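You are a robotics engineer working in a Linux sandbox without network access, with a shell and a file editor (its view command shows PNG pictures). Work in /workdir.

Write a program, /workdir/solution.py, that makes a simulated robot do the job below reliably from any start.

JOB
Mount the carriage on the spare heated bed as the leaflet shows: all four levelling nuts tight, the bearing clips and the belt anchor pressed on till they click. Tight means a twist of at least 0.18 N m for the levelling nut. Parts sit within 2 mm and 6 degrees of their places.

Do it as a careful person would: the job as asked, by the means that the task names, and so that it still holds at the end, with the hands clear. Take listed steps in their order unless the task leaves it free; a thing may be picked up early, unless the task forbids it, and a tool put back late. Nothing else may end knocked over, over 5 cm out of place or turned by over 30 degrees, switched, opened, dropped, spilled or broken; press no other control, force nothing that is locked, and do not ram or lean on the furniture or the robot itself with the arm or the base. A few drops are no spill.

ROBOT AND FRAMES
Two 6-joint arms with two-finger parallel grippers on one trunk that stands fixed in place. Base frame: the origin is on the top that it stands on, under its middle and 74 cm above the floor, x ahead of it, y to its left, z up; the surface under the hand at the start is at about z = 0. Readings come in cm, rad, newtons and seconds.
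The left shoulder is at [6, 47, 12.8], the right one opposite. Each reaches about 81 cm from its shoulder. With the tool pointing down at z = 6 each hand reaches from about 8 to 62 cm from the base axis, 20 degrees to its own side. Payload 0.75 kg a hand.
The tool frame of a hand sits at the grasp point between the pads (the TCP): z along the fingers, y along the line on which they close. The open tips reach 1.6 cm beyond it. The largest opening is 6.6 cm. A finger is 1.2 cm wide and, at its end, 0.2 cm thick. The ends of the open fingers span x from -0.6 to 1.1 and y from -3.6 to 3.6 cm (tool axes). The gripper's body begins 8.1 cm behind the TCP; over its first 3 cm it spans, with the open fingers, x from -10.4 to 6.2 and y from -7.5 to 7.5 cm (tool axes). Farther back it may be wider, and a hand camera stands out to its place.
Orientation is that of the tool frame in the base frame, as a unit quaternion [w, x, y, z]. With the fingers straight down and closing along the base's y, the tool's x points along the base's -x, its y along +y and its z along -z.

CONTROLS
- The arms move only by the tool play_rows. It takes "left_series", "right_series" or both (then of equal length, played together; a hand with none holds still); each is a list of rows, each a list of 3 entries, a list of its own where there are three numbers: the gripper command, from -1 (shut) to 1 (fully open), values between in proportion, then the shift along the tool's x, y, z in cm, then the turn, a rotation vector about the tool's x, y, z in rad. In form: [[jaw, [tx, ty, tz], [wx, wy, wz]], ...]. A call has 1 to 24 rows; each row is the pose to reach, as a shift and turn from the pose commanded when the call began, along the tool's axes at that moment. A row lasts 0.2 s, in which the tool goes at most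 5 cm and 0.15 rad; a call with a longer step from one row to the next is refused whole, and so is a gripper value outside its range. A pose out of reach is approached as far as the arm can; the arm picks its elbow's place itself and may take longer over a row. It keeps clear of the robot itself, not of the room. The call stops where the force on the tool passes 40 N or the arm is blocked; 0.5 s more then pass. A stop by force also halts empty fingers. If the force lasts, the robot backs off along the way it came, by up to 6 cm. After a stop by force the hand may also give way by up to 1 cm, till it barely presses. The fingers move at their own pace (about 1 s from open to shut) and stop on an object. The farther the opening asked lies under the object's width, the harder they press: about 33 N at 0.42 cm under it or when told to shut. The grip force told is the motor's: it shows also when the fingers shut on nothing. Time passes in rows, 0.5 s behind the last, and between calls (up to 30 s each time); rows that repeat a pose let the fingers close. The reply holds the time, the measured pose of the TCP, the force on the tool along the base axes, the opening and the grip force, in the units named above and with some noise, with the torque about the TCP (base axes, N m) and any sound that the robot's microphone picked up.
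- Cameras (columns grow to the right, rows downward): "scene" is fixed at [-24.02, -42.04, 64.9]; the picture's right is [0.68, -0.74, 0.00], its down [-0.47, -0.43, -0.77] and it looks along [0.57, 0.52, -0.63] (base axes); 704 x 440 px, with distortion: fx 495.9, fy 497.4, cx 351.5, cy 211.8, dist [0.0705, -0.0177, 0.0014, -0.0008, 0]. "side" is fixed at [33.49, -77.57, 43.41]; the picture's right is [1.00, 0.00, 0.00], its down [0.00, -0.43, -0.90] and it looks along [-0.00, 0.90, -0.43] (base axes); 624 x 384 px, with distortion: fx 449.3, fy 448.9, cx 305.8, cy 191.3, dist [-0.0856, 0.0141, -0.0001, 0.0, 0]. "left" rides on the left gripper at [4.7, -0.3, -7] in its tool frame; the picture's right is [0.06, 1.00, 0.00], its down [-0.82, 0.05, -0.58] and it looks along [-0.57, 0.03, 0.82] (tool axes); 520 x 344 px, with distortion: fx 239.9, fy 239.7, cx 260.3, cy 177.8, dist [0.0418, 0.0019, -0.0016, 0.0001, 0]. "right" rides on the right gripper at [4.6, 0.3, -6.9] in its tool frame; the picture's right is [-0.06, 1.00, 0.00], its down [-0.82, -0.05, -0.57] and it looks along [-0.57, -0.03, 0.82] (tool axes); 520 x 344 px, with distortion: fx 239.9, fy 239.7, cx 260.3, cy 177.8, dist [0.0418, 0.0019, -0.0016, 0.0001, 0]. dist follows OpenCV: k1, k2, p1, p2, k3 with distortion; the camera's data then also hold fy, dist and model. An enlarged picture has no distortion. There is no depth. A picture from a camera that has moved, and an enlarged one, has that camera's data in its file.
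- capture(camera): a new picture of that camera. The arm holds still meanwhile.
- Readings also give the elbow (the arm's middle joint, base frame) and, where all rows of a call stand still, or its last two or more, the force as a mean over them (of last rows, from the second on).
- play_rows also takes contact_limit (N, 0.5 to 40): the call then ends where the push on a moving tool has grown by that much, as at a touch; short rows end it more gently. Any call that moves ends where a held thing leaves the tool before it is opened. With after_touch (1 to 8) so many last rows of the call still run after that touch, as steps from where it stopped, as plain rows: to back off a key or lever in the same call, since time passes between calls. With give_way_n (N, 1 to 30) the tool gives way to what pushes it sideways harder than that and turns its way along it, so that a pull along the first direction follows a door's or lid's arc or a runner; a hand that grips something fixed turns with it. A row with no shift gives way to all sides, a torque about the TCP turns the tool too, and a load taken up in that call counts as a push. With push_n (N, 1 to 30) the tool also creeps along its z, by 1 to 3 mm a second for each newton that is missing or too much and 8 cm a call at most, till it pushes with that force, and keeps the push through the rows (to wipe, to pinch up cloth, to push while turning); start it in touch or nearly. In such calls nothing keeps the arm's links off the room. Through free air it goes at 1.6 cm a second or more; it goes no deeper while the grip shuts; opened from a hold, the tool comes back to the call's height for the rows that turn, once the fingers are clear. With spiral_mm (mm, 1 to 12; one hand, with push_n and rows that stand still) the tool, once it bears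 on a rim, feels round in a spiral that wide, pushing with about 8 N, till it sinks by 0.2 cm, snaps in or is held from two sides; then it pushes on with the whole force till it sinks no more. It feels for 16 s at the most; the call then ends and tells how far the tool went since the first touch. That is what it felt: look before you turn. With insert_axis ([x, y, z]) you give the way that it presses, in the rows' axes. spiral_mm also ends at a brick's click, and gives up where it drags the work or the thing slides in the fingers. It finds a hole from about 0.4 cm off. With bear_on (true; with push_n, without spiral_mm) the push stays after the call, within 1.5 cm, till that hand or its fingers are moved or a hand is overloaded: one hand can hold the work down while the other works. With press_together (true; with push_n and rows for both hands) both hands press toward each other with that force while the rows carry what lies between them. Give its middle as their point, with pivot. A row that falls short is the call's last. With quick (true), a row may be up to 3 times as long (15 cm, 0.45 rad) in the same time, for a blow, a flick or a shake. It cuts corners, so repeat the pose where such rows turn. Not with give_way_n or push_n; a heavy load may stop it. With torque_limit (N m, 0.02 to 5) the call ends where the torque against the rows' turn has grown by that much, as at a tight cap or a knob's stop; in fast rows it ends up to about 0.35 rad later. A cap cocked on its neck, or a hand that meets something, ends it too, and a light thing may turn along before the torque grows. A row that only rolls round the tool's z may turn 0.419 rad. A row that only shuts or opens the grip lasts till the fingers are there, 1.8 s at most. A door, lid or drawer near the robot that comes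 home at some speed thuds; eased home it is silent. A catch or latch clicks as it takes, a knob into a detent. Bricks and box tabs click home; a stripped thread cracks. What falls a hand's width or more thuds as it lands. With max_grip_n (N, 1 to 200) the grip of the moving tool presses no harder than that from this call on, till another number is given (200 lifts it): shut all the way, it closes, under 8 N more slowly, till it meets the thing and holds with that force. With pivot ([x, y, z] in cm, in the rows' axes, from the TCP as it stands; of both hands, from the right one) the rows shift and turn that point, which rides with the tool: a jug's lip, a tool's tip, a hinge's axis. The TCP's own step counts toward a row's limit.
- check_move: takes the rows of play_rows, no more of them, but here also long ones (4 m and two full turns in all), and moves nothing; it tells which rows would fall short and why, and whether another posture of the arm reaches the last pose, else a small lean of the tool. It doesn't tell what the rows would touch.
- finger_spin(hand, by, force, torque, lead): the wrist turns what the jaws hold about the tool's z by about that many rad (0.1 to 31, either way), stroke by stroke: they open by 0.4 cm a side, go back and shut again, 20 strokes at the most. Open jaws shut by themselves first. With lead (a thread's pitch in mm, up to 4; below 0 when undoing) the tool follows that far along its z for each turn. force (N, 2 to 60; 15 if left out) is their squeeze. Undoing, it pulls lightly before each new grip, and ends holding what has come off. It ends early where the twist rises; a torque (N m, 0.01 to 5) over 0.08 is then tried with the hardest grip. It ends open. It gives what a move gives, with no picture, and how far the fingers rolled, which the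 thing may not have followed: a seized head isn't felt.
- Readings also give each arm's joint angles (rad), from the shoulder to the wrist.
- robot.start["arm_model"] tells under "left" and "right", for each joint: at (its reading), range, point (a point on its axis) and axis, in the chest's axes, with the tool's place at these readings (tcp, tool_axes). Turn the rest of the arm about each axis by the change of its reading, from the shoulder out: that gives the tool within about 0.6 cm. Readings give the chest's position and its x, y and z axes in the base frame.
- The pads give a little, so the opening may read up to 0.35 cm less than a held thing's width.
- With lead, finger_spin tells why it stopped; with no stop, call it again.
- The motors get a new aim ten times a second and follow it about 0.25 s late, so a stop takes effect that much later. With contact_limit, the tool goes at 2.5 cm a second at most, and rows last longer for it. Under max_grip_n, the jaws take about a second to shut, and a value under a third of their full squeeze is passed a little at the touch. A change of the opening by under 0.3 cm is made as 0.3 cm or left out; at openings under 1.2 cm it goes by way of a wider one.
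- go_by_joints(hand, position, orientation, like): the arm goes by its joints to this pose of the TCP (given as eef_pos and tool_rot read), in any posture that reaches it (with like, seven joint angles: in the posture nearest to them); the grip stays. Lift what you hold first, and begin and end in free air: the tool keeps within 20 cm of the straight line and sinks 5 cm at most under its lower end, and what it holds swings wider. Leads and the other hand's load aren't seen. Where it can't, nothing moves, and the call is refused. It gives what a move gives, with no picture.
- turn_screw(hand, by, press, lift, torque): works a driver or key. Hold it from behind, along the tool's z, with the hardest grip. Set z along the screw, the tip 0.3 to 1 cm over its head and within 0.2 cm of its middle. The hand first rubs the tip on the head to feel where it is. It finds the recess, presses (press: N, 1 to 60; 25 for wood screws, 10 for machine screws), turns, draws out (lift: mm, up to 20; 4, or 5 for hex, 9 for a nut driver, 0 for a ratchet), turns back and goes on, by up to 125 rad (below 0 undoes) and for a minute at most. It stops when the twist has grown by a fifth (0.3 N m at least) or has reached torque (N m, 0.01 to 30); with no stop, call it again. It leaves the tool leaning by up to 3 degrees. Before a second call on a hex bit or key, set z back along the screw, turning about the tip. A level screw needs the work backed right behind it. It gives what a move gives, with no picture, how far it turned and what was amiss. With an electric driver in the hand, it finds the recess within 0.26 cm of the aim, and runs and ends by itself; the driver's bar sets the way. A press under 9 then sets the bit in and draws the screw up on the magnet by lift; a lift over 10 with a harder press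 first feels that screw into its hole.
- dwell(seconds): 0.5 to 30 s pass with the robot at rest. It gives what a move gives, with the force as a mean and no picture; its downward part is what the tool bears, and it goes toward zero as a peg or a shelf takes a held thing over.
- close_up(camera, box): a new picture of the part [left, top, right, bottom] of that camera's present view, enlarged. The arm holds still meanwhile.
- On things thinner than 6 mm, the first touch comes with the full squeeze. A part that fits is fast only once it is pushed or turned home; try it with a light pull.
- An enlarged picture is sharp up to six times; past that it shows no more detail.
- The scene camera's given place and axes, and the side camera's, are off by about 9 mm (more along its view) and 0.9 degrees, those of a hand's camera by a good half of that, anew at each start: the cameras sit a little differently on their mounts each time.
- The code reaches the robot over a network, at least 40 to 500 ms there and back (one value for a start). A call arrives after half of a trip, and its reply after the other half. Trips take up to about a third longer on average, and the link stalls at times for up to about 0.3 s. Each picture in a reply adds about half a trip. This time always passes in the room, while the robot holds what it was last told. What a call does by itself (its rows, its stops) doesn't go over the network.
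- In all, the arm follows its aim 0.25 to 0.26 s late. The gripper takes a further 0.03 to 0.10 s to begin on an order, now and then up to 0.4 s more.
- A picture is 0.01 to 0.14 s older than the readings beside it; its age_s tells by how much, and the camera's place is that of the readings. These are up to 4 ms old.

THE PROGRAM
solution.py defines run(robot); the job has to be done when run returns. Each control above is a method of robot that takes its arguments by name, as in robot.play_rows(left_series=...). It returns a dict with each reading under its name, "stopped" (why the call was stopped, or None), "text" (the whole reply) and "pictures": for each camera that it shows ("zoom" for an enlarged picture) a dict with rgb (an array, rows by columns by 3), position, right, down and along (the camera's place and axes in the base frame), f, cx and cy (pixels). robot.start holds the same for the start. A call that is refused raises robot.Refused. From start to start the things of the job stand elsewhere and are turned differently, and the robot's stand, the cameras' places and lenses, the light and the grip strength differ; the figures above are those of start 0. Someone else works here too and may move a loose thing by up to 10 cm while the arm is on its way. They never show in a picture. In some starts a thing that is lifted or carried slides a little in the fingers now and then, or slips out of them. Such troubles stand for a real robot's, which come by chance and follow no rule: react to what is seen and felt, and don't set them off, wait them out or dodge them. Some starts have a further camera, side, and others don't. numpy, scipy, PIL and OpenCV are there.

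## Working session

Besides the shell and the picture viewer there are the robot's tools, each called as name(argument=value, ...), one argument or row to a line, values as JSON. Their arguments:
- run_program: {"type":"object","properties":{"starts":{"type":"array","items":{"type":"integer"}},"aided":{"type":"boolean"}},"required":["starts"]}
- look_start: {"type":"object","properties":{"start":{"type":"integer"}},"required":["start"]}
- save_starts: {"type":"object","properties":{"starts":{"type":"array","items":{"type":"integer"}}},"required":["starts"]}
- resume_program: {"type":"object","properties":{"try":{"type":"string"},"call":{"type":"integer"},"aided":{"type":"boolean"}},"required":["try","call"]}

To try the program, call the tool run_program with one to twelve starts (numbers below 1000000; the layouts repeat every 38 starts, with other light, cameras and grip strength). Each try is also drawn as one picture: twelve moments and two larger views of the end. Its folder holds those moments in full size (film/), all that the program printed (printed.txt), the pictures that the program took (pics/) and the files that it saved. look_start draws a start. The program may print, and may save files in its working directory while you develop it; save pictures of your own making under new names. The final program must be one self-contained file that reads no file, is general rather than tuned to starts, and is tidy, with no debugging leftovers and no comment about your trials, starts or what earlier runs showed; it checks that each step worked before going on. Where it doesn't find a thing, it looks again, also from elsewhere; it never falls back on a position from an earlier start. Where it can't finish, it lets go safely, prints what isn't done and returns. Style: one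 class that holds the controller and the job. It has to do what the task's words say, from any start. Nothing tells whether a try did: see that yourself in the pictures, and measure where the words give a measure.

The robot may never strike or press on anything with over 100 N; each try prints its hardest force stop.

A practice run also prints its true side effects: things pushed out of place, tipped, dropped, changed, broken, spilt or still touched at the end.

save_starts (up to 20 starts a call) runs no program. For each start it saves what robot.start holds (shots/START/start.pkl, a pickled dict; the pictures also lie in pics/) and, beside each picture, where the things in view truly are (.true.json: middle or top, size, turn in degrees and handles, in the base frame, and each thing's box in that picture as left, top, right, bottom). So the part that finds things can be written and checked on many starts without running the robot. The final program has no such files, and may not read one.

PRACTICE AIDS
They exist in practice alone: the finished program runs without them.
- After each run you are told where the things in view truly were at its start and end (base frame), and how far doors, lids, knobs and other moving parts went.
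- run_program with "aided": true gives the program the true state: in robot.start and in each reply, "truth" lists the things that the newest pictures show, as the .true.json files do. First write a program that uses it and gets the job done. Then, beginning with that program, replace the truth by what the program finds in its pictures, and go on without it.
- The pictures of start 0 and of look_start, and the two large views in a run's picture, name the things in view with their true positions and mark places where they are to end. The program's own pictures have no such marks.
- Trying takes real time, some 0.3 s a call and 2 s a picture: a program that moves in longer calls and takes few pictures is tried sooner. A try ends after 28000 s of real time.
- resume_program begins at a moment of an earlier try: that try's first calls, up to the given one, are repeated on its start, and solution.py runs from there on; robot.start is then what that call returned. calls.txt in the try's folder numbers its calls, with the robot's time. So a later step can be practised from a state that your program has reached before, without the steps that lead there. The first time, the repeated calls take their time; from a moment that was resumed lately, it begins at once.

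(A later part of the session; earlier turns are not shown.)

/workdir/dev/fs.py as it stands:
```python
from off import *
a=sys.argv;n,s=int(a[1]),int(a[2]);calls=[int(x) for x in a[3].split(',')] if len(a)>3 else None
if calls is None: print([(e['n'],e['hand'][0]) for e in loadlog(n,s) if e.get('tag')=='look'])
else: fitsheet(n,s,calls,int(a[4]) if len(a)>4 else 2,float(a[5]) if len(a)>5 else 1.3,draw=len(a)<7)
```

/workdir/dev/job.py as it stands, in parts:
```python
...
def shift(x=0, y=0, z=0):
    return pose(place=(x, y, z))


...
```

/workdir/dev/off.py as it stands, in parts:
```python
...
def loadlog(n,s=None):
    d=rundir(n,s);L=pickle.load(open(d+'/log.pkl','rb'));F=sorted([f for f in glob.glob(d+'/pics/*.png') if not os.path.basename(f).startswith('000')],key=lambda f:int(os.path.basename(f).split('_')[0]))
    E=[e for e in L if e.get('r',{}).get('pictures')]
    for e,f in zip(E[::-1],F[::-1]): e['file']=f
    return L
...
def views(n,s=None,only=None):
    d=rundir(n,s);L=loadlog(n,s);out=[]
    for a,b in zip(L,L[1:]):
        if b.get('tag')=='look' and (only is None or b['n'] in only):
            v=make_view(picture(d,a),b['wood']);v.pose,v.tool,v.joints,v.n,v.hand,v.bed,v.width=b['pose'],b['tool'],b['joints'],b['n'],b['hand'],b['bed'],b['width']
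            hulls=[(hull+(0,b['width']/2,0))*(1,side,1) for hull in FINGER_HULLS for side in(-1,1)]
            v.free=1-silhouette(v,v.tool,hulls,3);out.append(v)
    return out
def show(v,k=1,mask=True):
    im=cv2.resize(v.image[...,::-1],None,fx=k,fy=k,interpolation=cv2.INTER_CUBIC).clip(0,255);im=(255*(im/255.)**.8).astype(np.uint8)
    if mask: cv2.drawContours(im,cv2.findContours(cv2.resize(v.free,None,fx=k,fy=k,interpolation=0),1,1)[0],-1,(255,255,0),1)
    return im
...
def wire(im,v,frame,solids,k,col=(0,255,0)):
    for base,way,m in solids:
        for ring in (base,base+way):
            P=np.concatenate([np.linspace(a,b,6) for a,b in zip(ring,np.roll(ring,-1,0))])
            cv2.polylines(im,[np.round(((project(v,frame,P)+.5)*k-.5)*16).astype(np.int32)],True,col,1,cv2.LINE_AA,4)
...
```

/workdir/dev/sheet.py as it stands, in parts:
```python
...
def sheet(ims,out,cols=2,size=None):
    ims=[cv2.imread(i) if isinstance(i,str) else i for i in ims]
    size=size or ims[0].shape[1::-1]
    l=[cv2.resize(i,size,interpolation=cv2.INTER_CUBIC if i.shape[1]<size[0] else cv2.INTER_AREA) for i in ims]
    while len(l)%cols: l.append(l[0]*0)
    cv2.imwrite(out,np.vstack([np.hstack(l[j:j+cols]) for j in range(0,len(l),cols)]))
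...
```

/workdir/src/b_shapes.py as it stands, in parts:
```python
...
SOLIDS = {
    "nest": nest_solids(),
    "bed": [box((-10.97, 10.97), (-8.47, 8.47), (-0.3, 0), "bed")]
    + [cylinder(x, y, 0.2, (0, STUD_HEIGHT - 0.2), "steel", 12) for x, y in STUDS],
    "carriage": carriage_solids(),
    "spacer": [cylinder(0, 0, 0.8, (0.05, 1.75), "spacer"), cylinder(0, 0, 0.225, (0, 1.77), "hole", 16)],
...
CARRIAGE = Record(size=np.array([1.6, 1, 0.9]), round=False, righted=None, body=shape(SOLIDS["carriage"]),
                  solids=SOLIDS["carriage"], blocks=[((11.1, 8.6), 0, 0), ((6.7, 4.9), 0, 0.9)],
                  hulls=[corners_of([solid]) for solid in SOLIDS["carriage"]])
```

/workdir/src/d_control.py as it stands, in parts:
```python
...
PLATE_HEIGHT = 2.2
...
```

```bash
cd /workdir; python - <<'E'
import glob,os,re,collections
L=collections.defaultdict(list)
for d in sorted(glob.glob('runs/0[34]*_start*')):
    m=re.match(r'runs/(\d+)_start(\d+)$',d)
    if not m or not os.path.exists(d+'/dev.txt') or int(m[1])<36: continue
    t=open(d+'/dev.txt').read()
    L[int(m[2])%38].append('%d/%s:%d%s'%(int(m[1]),m[2],t.count('== fitted'),'s'*min(t.count('SEARCH'),9)))
for k in range(38): print(k,*L[k])
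E
grep -h "picked anchor\|SEARCH" runs/040_start98/dev.txt | cut -c1-120
for s in 153 159 160; do n=$(grep -m1 "row 2 (right" runs/046_start$s/dev.txt | sed 's/\[\([0-9]*\).*/\1/'); awk -F'[][ ]' -v a=$((n-8)) -v b=$((n+6)) '$2>=a && $2<=b' runs/046_start$s/dev.txt | cut -c1-200; echo; done
```

```text
0 37/0:3 38/0:3 41/0:0sss 45/0:9s 46/152:18s
1 41/1:0 46/153:16sssssssss
2 46/154:18ss
3 36/41:18 46/155:18
4 40/80:18 46/156:18
5 36/43:18 46/157:18
6 40/82:18 46/158:18
7 40/83:18 46/159:18
8 40/84:18 46/160:18
9 36/47:18 46/161:18
10 40/86:18 43/48:18s
11 42/49:18
12 40/88:18
13 36/51:12 40/89:18 42/89:18 43/127:7sssssssss 44/127:4 45/127:4 46/165:18
14 36/52:18
15 42/53:18
16 42/54:18
17 42/55:18
18 40/94:12 42/94:18
19 42/57:18
20 42/58:18s
21 42/59:18s
22 36/60:16 40/98:18
23 42/61:18
24 42/62:18
25 42/63:18
26 43/26:18
27 43/27:17sssssssss 44/27:18 46/141:18ss
28 43/28:18
29 36/67:1 40/105:14 43/29:18
30 43/30:18
31 43/31:18
32 43/32:18
33 43/33:18
34 43/34:18s
35 40/111:18
36 36/74:4 40/112:18
37 43/37:18
[1702 2481s] picked anchor [22.07 -3.8  -0.01] [0.4  0.11 2.6 ] 2.41 left (0, 270) [0. 0. 0.]
[361 567s]   trim [0.09 0.14 0.22]
[362 569s]   trim [-0.05  0.01  0.23]
[364 571s]   feel 0.37 0.09 [42.91 -7.73] [-0.9, 0.2, 1.4]
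[365 572s]   feel -0.02 0.00 [42.81 -7.85] [-3.6, -5.3, 0.9]
[367 576s] NOTE play_rows {'stopped': 'stopped in row 2 (right hand): the held thing left the tool; the commanded pose is now the measured one'}
[369 577s] picked nut [42.8  -7.81  0.12] [0.29 0.07 2.07] 3.2 right (-10, 0) [0. 0. 0.] [-0.02 -0.12  0.08]

[786 1272s]   feel 0.11 0.02 [ 57.41 -21.18] [0.4, -0.3, 3.0]
[787 1273s]   feel -0.39 0.00 [ 57.2  -21.26] [-9.7, -4.5, 0.9]
[793 1283s] NOTE play_rows {'stopped': 'stopped in row 2 (right hand): the held thing left the tool; the commanded pose is now the measured one'}
[795 1285s] picked nut [ 57.28 -21.29   0.01] [0.23 0.07 2.01] 3.19 right (10, 0) [0. 0. 0.] [-0.07  0.01  0.03]

[766 1209s]   trim [ 0.18  0.07 -0.49]
[767 1210s]   trim [-0.   -0.08 -0.01]
[769 1213s]   feel -0.07 0.00 [49.83 -3.55] [-2.9, -2.4, 1.7]
[771 1216s] NOTE play_rows {'stopped': 'stopped in row 2 (right hand): the held thing left the tool; the commanded pose is now the measured one'}
[773 1218s] picked nut [49.89 -3.5   0.16] [ 0.34 -0.01  2.05] 3.2 right (-20, 0) [0. 0. 0.] [-0.07 -0.09 -0.03]
```

```bash
cd /workdir; awk -F'[][ ]' '$2>=1090 && $2<=1300' runs/046_start152/dev.txt | grep -v "trim\|feel\|held 0" | cut -c1-200 | head -60; grep -h "^press" runs/046_start152/printed.txt; echo; awk -F'[][ ]' '$2>=462 && $2<=520' runs/046_start160/dev.txt | grep -v "trim\|held 0" | cut -c1-200; echo;  awk -F'[][ ]' '$2>=470 && $2<=500' runs/046_start154/dev.txt | grep -v "trim\|held 0" | cut -c1-330
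```

```text
[1095 1691s] stop 0.44 [ 0.   -0.02] [-0.06  0.03 -0.44]
[1098 1694s] gauge 0.77/184 [ 0.2   0.18 -0.01 -0.2  -0.39  0.05] [ 0.05 -0.01  2.17] [10.27  0.19]
[1099 1694s] gauge 0.59/125 [ 0.22  0.15 -0.02 -0.18 -0.4   0.06] [ 0.02 -0.    2.21] [10.27  0.19]
[1108 1706s] stop 0.46 [ 0.   -0.04] [-0.12 -0.   -0.44]
[1111 1709s] gauge 0.73/170 [ 0.19  0.16 -0.05 -0.24 -0.09 -0.06] [ 0.04 -0.01  2.17] [10.27  0.2 ]
[1112 1709s] gauge 0.61/120 [ 0.2   0.15 -0.04 -0.24 -0.09 -0.08] [ 0.01 -0.    2.21] [10.26  0.18]
[1120 1719s] stop 0.50 [ 0.   -0.06] [-0.11 -0.09 -0.48]
[1123 1722s] gauge 0.74/176 [ 0.2   0.16 -0.06 -0.17  0.    0.08] [ 0.05 -0.01  2.17] [10.26  0.19]
[1124 1722s] gauge 0.62/121 [ 0.2   0.18 -0.05 -0.18  0.01  0.05] [ 0.02 -0.    2.2 ] [10.24  0.21]
[1129 1728s] stop 0.50 [ 0.   -0.14] [-0.07 -0.13 -0.5 ]
[1132 1731s] gauge 0.71/163 [ 0.21  0.14 -0.03 -0.24 -0.11 -0.06] [ 0.09 -0.01  2.19] [10.23  0.21]
[1133 1731s] gauge 0.62/119 [ 0.22  0.15 -0.02 -0.25 -0.1  -0.06] [ 0.03 -0.    2.21] [10.24  0.19]
[1140 1741s] stop 0.77 [0.04 0.14] [-0.27  0.15 -0.73]
[1143 1744s] gauge 0.75/188 [ 0.19  0.16 -0.02 -0.07 -0.19  0.1 ] [ 0.06 -0.01  2.18] [10.23  0.2 ]
[1144 1744s] gauge 0.64/148 [ 0.21  0.15 -0.03 -0.05 -0.19  0.11] [ 0.03 -0.    2.2 ] [10.24  0.2 ]
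[1154 1757s] stop 0.56 [ 0.04 -0.14] [-0.18 -0.09 -0.52]
[1157 1760s] gauge 0.71/143 [ 0.2   0.15 -0.01 -0.06 -0.11  0.03] [ 0.09 -0.01  2.19] [10.23  0.18]
[1158 1760s] gauge 0.55/77 [ 0.22  0.15 -0.01 -0.05 -0.1   0.03] [ 0.02 -0.01  2.21] [10.23  0.26]
[1168 1773s] stop 0.44 [-0.1   0.16] [-0.09  0.17 -0.44]
[1171 1776s] gauge 0.72/177 [ 0.18  0.13 -0.03 -0.16 -0.1   0.01] [ 0.04 -0.01  2.16] [10.23  0.26]
[1172 1776s] gauge 0.48/98 [ 0.15  0.14 -0.01 -0.18 -0.1  -0.  ] [ 0.02 -0.    2.2 ] [10.23  0.24]
[1182 1789s] stop 0.56 [-0.12 -0.14] [-0.02 -0.07 -0.58]
[1185 1792s] gauge 0.68/157 [ 0.22  0.17 -0.01 -0.21 -0.13 -0.06] [ 0.08 -0.01  2.19] [10.22  0.24]
[1186 1792s] gauge 0.55/108 [ 0.18  0.18 -0.   -0.23 -0.14 -0.07] [ 0.04 -0.01  2.2 ] [10.23  0.32]
[1195 1803s] stop 0.37 [ 0.14 -0.14] [-0.3  -0.19 -0.28]
[1198 1806s] gauge 0.72/176 [ 0.15  0.16 -0.03 -0.2  -0.09  0.03] [ 0.06 -0.01  2.17] [10.23  0.3 ]
[1199 1806s] gauge 0.42/88 [ 0.13  0.16 -0.02 -0.22 -0.08  0.02] [ 0.02 -0.01  2.21] [10.23  0.32]
[1207 1816s] stop 0.44 [-0.02  0.12] [-0.18  0.06 -0.41]
[1210 1819s] gauge 0.68/139 [ 0.14  0.15  0.   -0.29 -0.17 -0.  ] [ 0.11 -0.01  2.21] [10.21  0.28]
[1211 1819s] gauge 0.26/39 [ 0.16  0.15  0.01 -0.3  -0.16  0.01] [ 0.05 -0.01  2.21] [10.21  0.32]
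[1220 1832s] stop 0.57 [ 0.14 -0.1 ] [-0.36 -0.19 -0.47]
[1223 1834s] gauge 0.70/174 [ 0.12  0.13  0.   -0.24 -0.07 -0.02] [ 0.08 -0.01  2.2 ] [10.2   0.31]
[1224 1834s] gauge 0.42/89 [ 0.13  0.14  0.03 -0.28 -0.05 -0.03] [ 0.03 -0.01  2.21] [10.33  0.57]
[1237 1852s] stop 0.58 [-0.22 -0.14] [-0.05 -0.19 -0.57]
[1240 1855s] gauge 0.71/169 [ 0.12  0.16 -0.02 -0.12 -0.08  0.1 ] [ 0.07 -0.02  2.19] [10.32  0.59]
[1241 1855s] gauge 0.47/101 [ 0.12  0.17  0.   -0.16 -0.06  0.09] [ 0.03 -0.01  2.21] [10.33  0.54]
[1248 1864s] stop 0.61 [-0.22 -0.14] [-0.08 -0.21 -0.6 ]
[1251 1868s] SET ASIDE bearing
[1281 1915s] picked bearing [15.66 -5.06  0.04] [0.24 0.03 2.16] 2.29 left (0, 180) [0. 0. 0.] [-0.03  0.06 -0.09]
[1288 1930s] gauge 0.80/210 [ 0.1   0.09  0.05  0.05  0.03 -0.05] [0.29 0.   2.13] [-0.2  -0.05]
[1291 1933s] gauge 0.71/173 [ 0.13  0.12  0.03  0.05 -0.41 -0.09] [0.3  0.02 2.13] [-0.18  0.51]
[1292 1933s] gauge 0.58/122 [ 0.2   0.07  0.04  0.05 -0.4  -0.07] [0.29 0.04 2.12] [-0.18  0.99]
[1300 1944s] stop 0.23 [0. 0.] [-0.04  0.   -0.23]
press None stops 1, the hardest at 40 N

[463 719s] == fitted nut
[474 734s] picked nut [ 25.26 -11.49   0.13] [ 0.06 -0.07  2.2 ] 3.21 left (20, 0) [ 0.  0. -0.] [-0.08  0.    0.17]
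[477 741s] NOTE play_rows {'stopped': 'stopped in row 10 (left hand): the held thing left the tool; the commanded pose is now the measured one'}
[478 741s] SLIP the nut has slipped out of the left hand
[493 764s]   feel 0.25 0.01 [26.98 -7.36] [-2.1, 5.6, -0.1]
[494 765s]   feel 0.23 0.14 [26.99 -7.4 ] [1.5, -2.3, 1.6]
[495 766s]   feel 0.06 0.12 [26.97 -7.35] [-2.2, 6.1, 3.4]
[496 767s]   feel 0.05 0.22 [26.98 -7.35] [1.1, -3.3, 9.0]
[499 772s] picked nut [26.95 -7.4   0.09] [ 0.32 -0.03  2.12] 3.2 left (-10, 0) [0. 0. 0.] [0.01 0.07 0.13]
[505 782s] gauge 0.72/108 [ 0.03  0.04  0.05 -0.25  0.05 -0.09] [0.37 0.   2.09] [ 2.94 -9.47]
[508 785s] gauge 0.70/75 [-0.01  0.04  0.01 -0.01  0.13 -0.17] [ 0.39 -0.    2.05] [ 3.05 -9.72]
[509 785s] gauge 0.42/37 [-0.01  0.06  0.01 -0.01  0.13 -0.19] [0.35 0.01 2.1 ] [ 2.98 -9.37]
[512 791s]   feel 0.32 0.00 [22.31 28.2 ] [0.2, 1.7, 0.9]
[513 792s]   feel 0.08 0.01 [22.31 28.21] [0.1, 0.1, 2.1]
[514 793s]   feel 0.06 0.12 [22.3 28.2] [-0.2, -0.8, 2.1]
[515 794s]   feel -0.02 0.14 [22.29 28.21] [1.6, 0.9, 2.0]
[515 794s] stop 0.93 [0. 0.] [-0.16 -0.11 -0.91]
[517 797s]   feel 0.85 0.25 [22.28 28.2 ] [-0.4, 1.2, 11.4]
[518 798s]   feel 0.83 0.48 [22.27 28.2 ] [-2.7, 2.1, 15.9]
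[519 798s]   feel 0.82 0.72 [22.28 28.2 ] [-3.4, 4.5, 22.8]

[474 801s]   feel -0.08 0.00 [40.17 -8.17] [-4.7, 10.0, -0.1]
[477 806s] picked nut [40.28 -8.27  0.1 ] [0.36 0.   2.09] 3.2 left (-20, 0) [ 0.  0. -0.] [-0.05  0.09  0.01]
[482 819s] NOTE play_rows {'left hand out of reach, approached as far as the arm can': "row 11 (row 11: the arm would meet the robot's body; short by 0.6 cm and 0.0 rad)"}
[485 822s] gauge 0.70/142 [ 0.05  0.09  0.06 -0.03 -0.09 -0.22] [0.37 0.   2.08] [  9.22 -16.35]
[488 826s] gauge 0.81/186 [-0.05  0.11 -0.02 -0.27  0.1  -0.19] [0.4  0.   2.02] [  9.18 -16.34]
[489 826s] gauge 0.91/94 [-0.05  0.11 -0.02 -0.27  0.11 -0.22] [0.34 0.01 2.11] [  8.83 -16.29]
[493 835s]   feel 0.34 0.13 [22.27 23.02] [0.3, -0.3, 2.2]
[494 836s]   feel 0.21 0.25 [22.27 23.06] [1.6, -0.8, 2.1]
[495 837s]   feel -0.06 0.23 [22.26 23.08] [2.7, 0.0, 2.6]
[495 837s] stop 0.89 [0. 0.] [-0.2  -0.02 -0.87]
[497 840s]   feel 0.85 0.24 [22.25 23.04] [-1.9, 3.1, 11.0]
[498 841s]   feel 0.84 0.47 [22.25 23.03] [-2.8, 5.5, 17.2]
[499 842s]   feel 0.83 0.71 [22.25 23.02] [-3.6, 7.1, 19.4]
```

```bash
cd /workdir; python - <<'E'
import glob,os,re,collections
H=collections.defaultdict(list)
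for d in sorted(glob.glob('runs/04[2-6]*_start*')):
    if not os.path.exists(d+'/dev.txt'): continue
    n=0;kind=None;off=None
    for l in open(d+'/dev.txt'):
        w=l.split()
        if len(w)<3: continue
        if w[2]=='picked': kind=w[3];n=0;off=None;pk=l
        if w[2]=='gauge':
            g=re.findall(r'\[([^\]]*)\]',l); 
            if n==0: off=[float(x) for x in g[2].split()]
        if w[2]=='stop': n+=1
        if '== fitted' in l: H[kind].append((n,off,d[5:]));n=0
        if 'SET ASIDE' in l and n: H[kind].append((99,off,d[5:]))
for k,v in H.items():
    print(k,sorted(collections.Counter(x[0] for x in v).items()))
    if k in('bearing','clip','anchor','nut','spacer'):
        print('   ',[(x[0],x[1],x[2]) for x in v if x[0]>=6])
import numpy as np
b=np.array([[x[0],*x[1]] for x in H['bearing'] if x[1]])
for lo,hi in ((-1,.1),(.1,.2),(.2,.3),(.3,.4),(.4,.5),(.5,1)):
    m=(b[:,1]>=lo)&(b[:,1]<hi); print(lo,hi,m.sum(),np.minimum(b[m,0],14).mean() if m.any() else 0)
E
```

```text
spacer [(1, 95), (2, 46), (3, 10), (4, 6), (5, 2), (8, 1), (99, 2)]
    [(99, [0.37, 0.0, 2.29], '042_start53'), (99, [0.46, 0.02, 2.5], '043_start29'), (8, [0.4, -0.02, 2.59], '046_start152')]
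carriage [(1, 37), (2, 1)]
nut [(1, 118), (2, 19), (3, 8), (4, 3), (5, 1), (14, 1), (99, 2)]
    [(99, [0.35, 0.01, 1.98], '043_start127'), (99, [0.2, 0.01, 1.89], '043_start127'), (14, [0.36, 0.0, 2.12], '046_start153')]
bearing [(1, 103), (2, 25), (3, 7), (4, 3), (5, 3), (7, 2), (8, 1), (99, 1)]
    [(8, [0.12, 0.02, 2.16], '043_start29'), (7, [0.16, 0.03, 2.29], '043_start31'), (7, [0.49, -0.01, 2.25], '043_start48'), (99, [0.04, -0.01, 2.21], '046_start152')]
clip [(1, 64), (2, 34), (3, 24), (4, 13), (5, 2), (6, 1), (7, 4), (13, 1), (99, 2)]
    [(99, [0.3, 0.01, 2.44], '042_start55'), (7, [0.15, 0.02, 2.45], '042_start55'), (99, [0.16, 0.01, 2.34], '042_start57'), (13, [0.36, 0.0, 2.57], '042_start59'), (7, [0.14, 0.02, 2.32], '042_start61'), (7, [0.4, -0.01, 2.44], '042_start61'), (7, [0.17, 0.01, 2.15], '043_start29'), (6, [0.25, 0.02, 2.48], '043_start29')]
anchor [(1, 32), (2, 2)]
    []
-1 0.1 3 5.333333333333333
0.1 0.2 7 3.857142857142857
0.2 0.3 49 1.469387755102041
0.3 0.4 50 1.44
0.4 0.5 25 1.4
0.5 1 11 1.3636363636363635
```

```bash
cd /workdir; cat > dev/att.py <<'E'
import glob,os,re,collections,sys
import numpy as np
H=collections.defaultdict(list)
for d in sorted(glob.glob('/workdir/runs/%s_start*'%sys.argv[1])):
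    if not os.path.exists(d+'/dev.txt'): continue
    n=0;kind=None;off=None
    for l in open(d+'/dev.txt'):
        w=l.split()
        if len(w)<3: continue
        if w[2]=='picked': kind=w[3];n=0;off=None;pk=l
        if w[2]=='gauge':
            g=re.findall(r'\[([^\]]*)\]',l); 
            if n==0: off=[float(x) for x in g[2].split()]
        if w[2]=='stop': n+=1
        if '== fitted' in l: H[kind].append((n,off,d[5:]));n=0
        if 'SET ASIDE' in l and n: H[kind].append((99,off,d[5:]))
for k in ('spacer','nut','bearing','clip'):
    b=np.array([[x[0],*x[1]] for x in H[k] if x[1]]);print(k,sorted(collections.Counter(b[:,0].astype(int).tolist()).items()))
    for col,edges in ((1,(-1,.1,.2,.3,.4,.5,1)),(3,np.r_[0,np.percentile(b[:,3],[10,30,50,70,90]),9])):
        print('   ',' | '.join('<%.2f: %d %.1f'%(hi,m.sum(),np.minimum(b[m,0],14).mean() if m.any() else 0) for lo,hi in zip(edges,edges[1:]) for m in [(b[:,col]>=lo)&(b[:,col]<hi)]))
E
python dev/att.py '04[2-6]'; python dev/att.py '04[3-6]' | tail -3; grep -n "picked nut" runs/046_start153/dev.txt | cut -c1-140
```

```text
spacer [(1, 95), (2, 46), (3, 10), (4, 6), (5, 2), (8, 1), (99, 2)]
    <0.10: 11 1.8 | <0.20: 38 1.7 | <0.30: 48 1.5 | <0.40: 33 1.8 | <0.50: 20 2.5 | <1.00: 12 1.9
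    <2.20: 17 1.3 | <2.31: 29 1.6 | <2.38: 35 1.4 | <2.45: 32 1.7 | <2.54: 30 2.2 | <9.00: 19 2.5
nut [(1, 118), (2, 19), (3, 8), (4, 3), (5, 1), (14, 1), (99, 2)]
    <0.10: 5 1.0 | <0.20: 18 1.2 | <0.30: 42 1.5 | <0.40: 43 2.0 | <0.50: 35 1.5 | <1.00: 9 1.2
    <1.88: 16 1.1 | <1.94: 27 1.7 | <2.01: 33 1.7 | <2.07: 27 1.4 | <2.15: 31 1.8 | <9.00: 18 1.5
bearing [(1, 103), (2, 25), (3, 7), (4, 3), (5, 3), (7, 2), (8, 1), (99, 1)]
    <0.10: 3 5.3 | <0.20: 7 3.9 | <0.30: 49 1.5 | <0.40: 50 1.4 | <0.50: 25 1.4 | <1.00: 11 1.4
    <2.17: 14 2.1 | <2.27: 27 2.0 | <2.31: 26 1.7 | <2.36: 34 1.5 | <2.41: 29 1.4 | <9.00: 15 1.1
clip [(1, 64), (2, 34), (3, 24), (4, 13), (5, 2), (6, 1), (7, 4), (13, 1), (99, 2)]
    <0.10: 6 2.0 | <0.20: 17 3.4 | <0.30: 56 2.0 | <0.40: 48 2.4 | <0.50: 14 2.3 | <1.00: 4 2.2
    <2.26: 14 2.3 | <2.33: 27 2.1 | <2.40: 30 2.3 | <2.46: 26 3.0 | <2.56: 32 2.0 | <9.00: 16 2.7
clip [(1, 49), (2, 22), (3, 15), (4, 6), (5, 1), (6, 1), (7, 1)]
    <0.10: 2 1.5 | <0.20: 10 2.1 | <0.30: 38 2.1 | <0.40: 33 1.7 | <0.50: 11 1.7 | <1.00: 1 3.0
    <2.25: 10 2.5 | <2.34: 18 1.7 | <2.39: 15 1.6 | <2.47: 23 1.9 | <2.54: 19 2.1 | <9.00: 10 1.7
176:[369 577s] picked nut [42.8  -7.81  0.12] [0.29 0.07 2.07] 3.2 right (-10, 0) [0. 0. 0.] [-0.02 -0.12  0.08]
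397:[679 1039s] picked nut [22.35 -5.54  0.18] [ 0.35 -0.05  2.01] 3.2 left (0, 0) [0. 0. 0.] [ 0.06 -0.04  0.11]
478:[825 1287s] picked nut [  8.27 -11.     0.04] [ 0.14 -0.11  1.76] 3.26 right (0, 0) [ 0.  0. -0.] [-0.15 -0.12 -0.14]
555:[1002 1602s] picked nut [10.59 11.34  0.13] [0.3  0.07 1.96] 3.26 left (0, 0) [0. 0. 0.] [-0.07  0.    0.06]
```

```bash
cd /workdir; awk -F'[][ ]' '$2>=369 && $2<=680' runs/046_start153/dev.txt | grep -v "trim\|feel\|  grip\|sight" | cut -c1-150 | head -90
```

```text
[369 577s] picked nut [42.8  -7.81  0.12] [0.29 0.07 2.07] 3.2 right (-10, 0) [0. 0. 0.] [-0.02 -0.12  0.08]
[374 584s] held 0.77
[374 584s] gauge 0.78/104 [-0.04  0.04 -0.   -0.05  0.29 -0.1 ] [0.41 0.   2.08] [7.06 6.65]
[377 588s] held 0.84
[377 588s] gauge 0.85/82 [-0.12  0.05 -0.   -0.07 -0.34  0.13] [ 0.4  -0.    2.09] [6.4  6.59]
[378 588s] held 0.86
[378 588s] gauge 0.47/28 [-0.13  0.05 -0.01 -0.07 -0.35  0.11] [0.36 0.   2.12] [6.37 6.38]
[383 598s] stop 1.50 [0. 0.] [-0.35 -0.11 -1.46]
[386 600s] held 0.84
[386 600s] gauge 0.83/86 [-0.21  0.05 -0.06  0.23  0.27 -0.04] [0.38 0.   2.12] [6.29 6.28]
[387 600s] held 0.89
[387 600s] gauge 0.34/22 [-0.2   0.03 -0.05  0.23  0.27 -0.03] [0.36 0.01 2.12] [6.33 6.25]
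[394 613s] stop 1.46 [-0.02  0.  ] [-0.39  0.03 -1.42]
[397 616s] held 0.85
[397 616s] gauge 0.86/79 [-0.18  0.05 -0.01 -0.26 -0.35  0.21] [0.39 0.   2.09] [6.21 6.19]
[398 616s] held 0.88
[398 616s] gauge 0.28/18 [-0.18  0.04 -0.01 -0.26 -0.35  0.22] [0.36 0.01 2.12] [6.31 6.22]
[404 626s] stop 1.49 [-0.02  0.  ] [-0.3  -0.08 -1.46]
[407 629s] held 0.87
[407 629s] gauge 0.76/75 [-0.23  0.04 -0.04  0.02  0.07  0.06] [0.37 0.   2.14] [6.12 6.08]
[408 629s] held 0.88
[408 629s] gauge 0.25/15 [-0.23  0.05 -0.04  0.02  0.07  0.05] [0.36 0.   2.12] [6.27 6.22]
[415 641s] stop 1.46 [-0.04  0.  ] [-0.35 -0.   -1.42]
[418 644s] held 0.87
[418 644s] gauge 0.83/73 [-0.17  0.04  0.03 -0.24 -0.45  0.15] [ 0.38 -0.    2.11] [5.71 6.19]
[419 644s] held 0.88
[419 644s] gauge 0.29/18 [-0.18  0.04  0.02 -0.24 -0.46  0.15] [0.36 0.01 2.13] [6.18 6.3 ]
[423 651s] stop 1.48 [-0.04 -0.02] [-0.23 -0.01 -1.46]
[426 654s] held 0.83
[426 654s] gauge 0.87/79 [-0.14 -0.01 -0.    0.   -0.35  0.14] [ 0.38 -0.    2.13] [6.02 6.2 ]
[427 654s] held 0.87
[427 654s] gauge 0.36/24 [-0.16 -0.01 -0.01  0.01 -0.35  0.14] [0.36 0.01 2.12] [6.29 6.21]
[430 660s] stop 1.52 [-0.08 -0.04] [-0.18  0.   -1.51]
[433 663s] held 0.84
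[433 663s] gauge 0.80/77 [ 0.18 -0.08 -0.38 -0.22 -0.53  0.22] [0.37 0.   2.13] [6.14 6.14]
[434 663s] held 0.89
[434 663s] gauge 0.91/40 [ 0.27 -0.07 -0.37 -0.23 -0.51  0.26] [0.36 0.01 2.12] [6.32 6.19]
[444 678s] stop 1.84 [ 0.02 -0.12] [-0.43 -0.16 -1.79]
[447 681s] held 0.90
[447 681s] gauge 0.76/68 [ 0.06 -0.03 -0.27 -0.03 -0.11  0.13] [ 0.41 -0.    2.09] [7.09 7.21]
[448 681s] held 0.92
[448 681s] gauge 0.38/21 [ 0.05 -0.04 -0.28 -0.03 -0.12  0.13] [0.39 0.01 2.1 ] [7.65 7.52]
[458 696s] stop 1.70 [ 0.02 -0.12] [-0.5  -0.3  -1.63]
[461 699s] held 0.86
[461 699s] gauge 0.86/73 [-0.18  0.07  0.01 -0.12 -0.41  0.27] [0.41 0.   2.1 ] [7.61 7.46]
[462 699s] held 0.88
[462 699s] gauge 0.29/16 [-0.19  0.05  0.01 -0.11 -0.42  0.27] [0.39 0.01 2.1 ] [7.89 7.62]
[468 710s] stop 1.54 [ 0.02 -0.12] [-0.26 -0.15 -1.51]
[471 712s] held 0.85
[471 712s] gauge 0.79/82 [-0.17  0.01 -0.04  0.06  0.21 -0.1 ] [0.42 0.   2.07] [7.81 7.6 ]
[472 712s] held 0.90
[472 712s] gauge 0.29/18 [-0.17 -0.01 -0.04  0.06  0.22 -0.09] [0.39 0.01 2.1 ] [7.89 7.61]
[479 724s] stop 1.48 [-0.1   0.08] [-0.4   0.08 -1.43]
[482 727s] held 0.85
[482 727s] gauge 0.82/75 [-0.21  0.04  0.01 -0.25 -0.4   0.22] [0.42 0.   2.08] [7.78 7.59]
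[483 727s] held 0.86
[483 727s] gauge 0.24/16 [-0.21  0.04  0.01 -0.25 -0.4   0.22] [0.39 0.01 2.1 ] [7.82 7.56]
[489 737s] stop 1.50 [-0.1   0.08] [-0.33  0.1  -1.46]
[492 740s] held 0.87
[492 740s] gauge 0.83/75 [-0.2   0.04 -0.   -0.16 -0.42  0.26] [0.42 0.   2.07] [7.75 7.49]
[493 740s] held 0.86
[493 740s] gauge 0.21/13 [-0.2   0.04 -0.   -0.16 -0.42  0.26] [0.39 0.01 2.1 ] [7.81 7.54]
[501 753s] stop 1.51 [-0.04 -0.14] [-0.17 -0.15 -1.5 ]
[504 756s] held 0.83
[504 756s] gauge 0.82/76 [ 0.16 -0.06 -0.38 -0.41 -0.59  0.3 ] [0.42 0.   2.07] [7.77 7.54]
[505 756s] held 0.90
[505 756s] gauge 0.64/41 [ 0.21 -0.06 -0.37 -0.41 -0.58  0.31] [0.39 0.01 2.09] [7.82 7.51]
[513 769s] stop 1.86 [-0.14  0.04] [-0.54  0.07 -1.79]
[516 772s] held 0.87
[516 772s] gauge 0.81/76 [ 0.2  -0.11 -0.45 -0.14 -0.43  0.26] [0.41 0.   2.1 ] [7.82 7.56]
[517 772s] held 0.90
[517 772s] gauge 0.62/39 [ 0.24 -0.12 -0.45 -0.15 -0.42  0.28] [0.39 0.01 2.1 ] [8.14 7.88]
[522 781s] stop 0.98 [-0.14  0.04] [ 0.05  0.09 -1.  ]
[549 828s] stroke False [0.08 0.02 1.77] -2.7 3.23 [-0.02, 0.04, 0.06]
[561 849s] stroke False [0.22 0.03 1.81] -2.7 3.2 [-0.04, 0.09, 0.05]
[575 873s] stroke False [ 0.13 -0.02  1.8 ] -2.7 3.26 [-0.07, 0.04, 0.09]
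[587 893s] stroke False [0.19 0.05 1.79] -2.7 3.26 [-0.19, -0.02, 0.07]
[602 918s] stroke False [0.33 0.   1.88] -2.7 3.26 [0.13, 0.14, 0.06]
[615 942s] stroke False [0.23 0.03 1.75] -2.7 3.2 [-0.11, -0.06, 0.09]
[633 972s] stroke False [0.16 0.04 1.84] -2.7 3.23 [-0.13, 0.0, 0.1]
[644 988s] stroke True [0.17 0.02 2.11] 2.24 3.23 [-0.07, -0.01, -0.14]
[661 1010s] tighten [0.05 0.11 0.14 0.16 0.22 0.34] 0.4 0.028999999999999693 3.2 0.5718431233110932
[663 1014s] == fitted nut
[679 1039s] picked nut [22.35 -5.54  0.18] [ 0.35 -0.05  2.01] 3.2 left (0, 0) [0. 0. 0.] [ 0.06 -0.04  0.11]
```

```bash
cd /workdir/dev; python fs.py 46 153 377,378,433,434 2 1.5 2>&1 | tail -3
```

```text
(no output)
```

View /workdir/v/a.png

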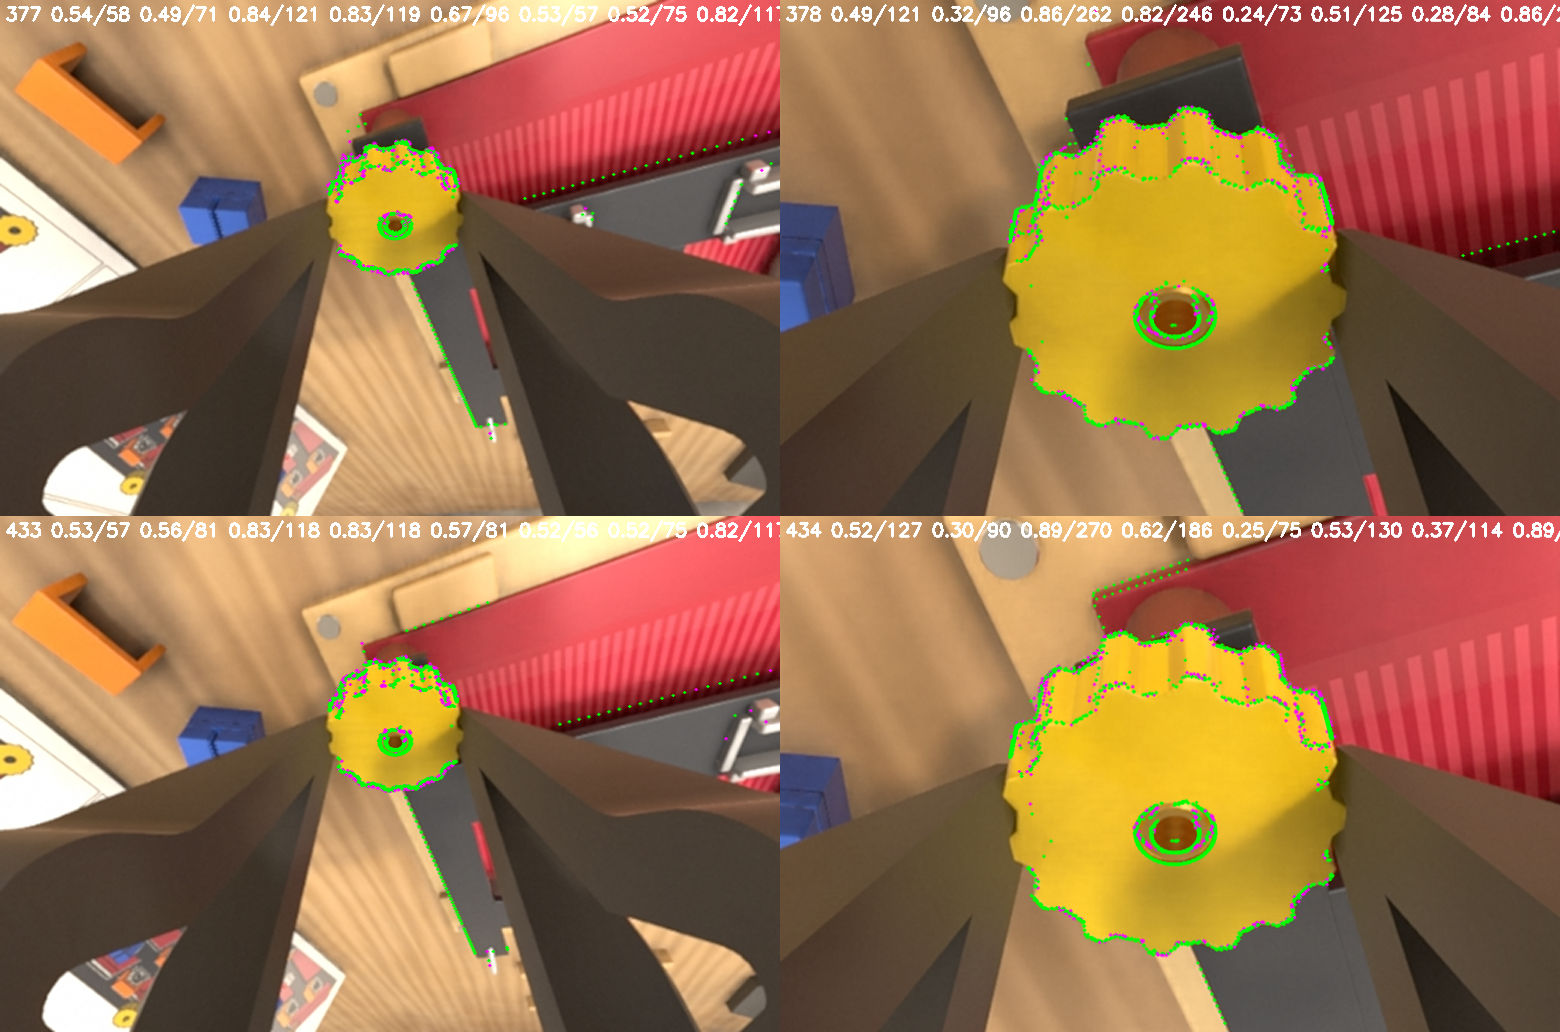

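```bash
cd /workdir/dev; cat > t4.py <<'E'
from off import *
L=loadlog(46,153);ims=[]
for v in views(46,153,(377,378,434,517)):
    f=[e for e in L if e.get('tag')=='fit' and e['view']==v.n][-1]
    im=show(v,2,False)
    wire(im,v,f['pose'],[s for s in SOLIDS['bed']],2,(255,255,0))
    wire(im,v,f['pose']@shift(z=PLATE_HEIGHT),[s for s in CARRIAGE.solids],2,(0,255,0))
    ims.append(im)
sheet(ims,'/workdir/v/a.png',2)
E
python t4.py; sed -n 20,110p ../src/b_shapes.py
```

```text
    (x0, x1), (y0, y1) = sorted(xs), sorted(ys)
    base = [(x0, y0, zs[0]), (x1, y0, zs[0]), (x1, y1, zs[0]), (x0, y1, zs[0])]
    return np.array(base, float), np.array([0, 0, zs[1] - zs[0]], float), material


def cylinder(x, y, radius, zs, material, sides=24):
    angles = (np.arange(sides) + 0.5) * 2 * np.pi / sides
    radius *= 1 + (np.pi / sides) ** 2 / 3
    base = np.c_[x + radius * np.cos(angles), y + radius * np.sin(angles), np.full(sides, zs[0])]
    return base, np.array([0, 0, zs[1] - zs[0]], float), material


def moved(frame, solids):
    return [(apply(frame, base), frame[:3, :3] @ way, material) for base, way, material in solids]


def nest_solids():
    """The nest in which the bed lies loose, from the middle of the bed's top; x runs along the long side."""
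    solids = [box((-12.47, 12.47), (-9.97, 9.97), (-1.05, -0.3), "nest")]
    for a, b in CORNERS:
        solids += [cylinder(11.8 * a, 9.3 * b, 0.4, (-0.3, -0.25), "steel", 16),
                   box((6.03 * a, 9.47 * a), (8.57 * b, 9.77 * b), (-0.3, 0.25), "nest"),
                   box((11.07 * a, 12.27 * a), (4.03 * b, 6.97 * b), (-0.3, 0.25), "nest")]
    return solids


def carriage_solids():
    """The carriage, from the middle of its plate's top. Of its steel parts only the tops show: their sides mirror."""
    plate = (-0.4, 0)
    solids = [box((-4, 4), (-1.4, 1.4), plate, "black"), box((-0.79, 0.79), (-0.49, 0.49), (0.8, 0.88), "steel")]
    for a in (-1, 1):
        solids += [box((-11.1, 11.1), (6.4 * a, 8.6 * a), plate, "black"),
                   box((3.5 * a, 6.9 * a), (-7, 7), plate, "black")]
    for (x, y), a in product(CRADLES, (-1, 1)):
        solids += [box((x + 0.81 * a, x + 1.09 * a), (y - 1.19, y + 1.19), (0.74, 0.78), "steel"),
                   box((x - 1.08, x + 1.08), (y + 1.26 * a, y + 1.49 * a), (0.3, 0.34), "steel")]
        solids += [box((x + 1.15 * a, x + 1.47 * a), (y + 0.88 * b, y + 1.2 * b), (0.48, 0.52), "steel")
                   for b in (-1, 1)]
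    return solids


def bearing_solids():
    solids = [cylinder(0, 0, 0.75, (-1.17, 1.17), "bearing"), cylinder(0, 0, 0.6, (-1.18, 1.18), "hole", 16)]
    solids += [cylinder(0, 0, 0.755, (z - 0.06, z + 0.06), "hole") for z in (-RING, RING)]
    return moved(shift(z=0.75) @ turn(X, np.pi / 2), solids)


BED_HEIGHT, STUD_HEIGHT, RING = 1.1, 3.6, 0.8
STUDS = [(10 * a, 7.5 * b) for a, b in CORNERS]
CRADLES = [(5.2 * a, 3.4 * b) for a, b in CORNERS]
# The small parts are drawn from the middle of their underside, as they sit in the assembly.
SOLIDS = {
    "nest": nest_solids(),
    "bed": [box((-10.97, 10.97), (-8.47, 8.47), (-0.3, 0), "bed")]
    + [cylinder(x, y, 0.2, (0, STUD_HEIGHT - 0.2), "steel", 12) for x, y in STUDS],
    "carriage": carriage_solids(),
    "spacer": [cylinder(0, 0, 0.8, (0.05, 1.75), "spacer"), cylinder(0, 0, 0.225, (0, 1.77), "hole", 16)],
    "nut": [cylinder(0, 0, 1.68, (0.01, 0.99), "nut"), cylinder(0, 0, 0.39, (0.005, 0.995), "wood", 16),
            cylinder(0, 0, 0.235, (0, 1), "hole", 16)],
    "bearing": bearing_solids(),
    "clip": [box((-1.44, 1.44), (-0.8, 0.8), (1.6, 1.88), "clip")]
    + [box((1.15 * a, 1.44 * a), (-0.8, 0.8), (0, 1.6), "clip") for a in (-1, 1)],
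    "anchor": [box((-1.24, 1.24), (-0.94, 0.94), (0.005, 1.48), "anchor"),
               box((-0.9, 0.9), (-0.61, 0.61), (0, 0.5), "hole")]
    + [box((0.165 * a, 1.24 * a), (-0.94, 0.94), (1.48, 2.18), "anchor") for a in (-1, 1)],
}


def shape(solids, backdrop=()):
    """Faces and edges of some solids. Those of the backdrop only hide them or lie behind them."""
    every = list(solids) + list(backdrop)
    faces = max(len(base) for base, _, _ in every) + 2
    normals, offsets = np.zeros((len(every), faces, 3)), np.ones((len(every), faces))
    starts, ends, owners, middles = [], [], [], []
    for k, (base, way, _) in enumerate(every):
        n, following, middle = len(base), np.roll(base, -1, 0), base.mean(0) + way / 2
        outward = unit(np.r_[np.cross(following - base, way), [-way, way]])
        anchors = np.r_[base, [base[0], base[0] + way]]
        outward *= np.sign(((anchors - middle) * outward).sum(1))[:, None]
        normals[k, :n + 2], offsets[k, :n + 2] = outward, (outward * anchors).sum(1)
        middles.append(middle)
        if k < len(solids):
            i = np.arange(n)
            starts += [base, base + way, base]
            ends += [following, following + way, base + way]
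            owners += [np.c_[np.full(n, k), i, other] for other in (np.full(n, n), np.full(n, n + 1), (i - 1) % n)]
    return Record(normals=normals, offsets=offsets, starts=np.concatenate(starts), ends=np.concatenate(ends),
                  owners=np.concatenate(owners), middles=np.array(middles),
                  materials=np.array([MATERIALS.index(solid[2]) for solid in every] + [0]))
```

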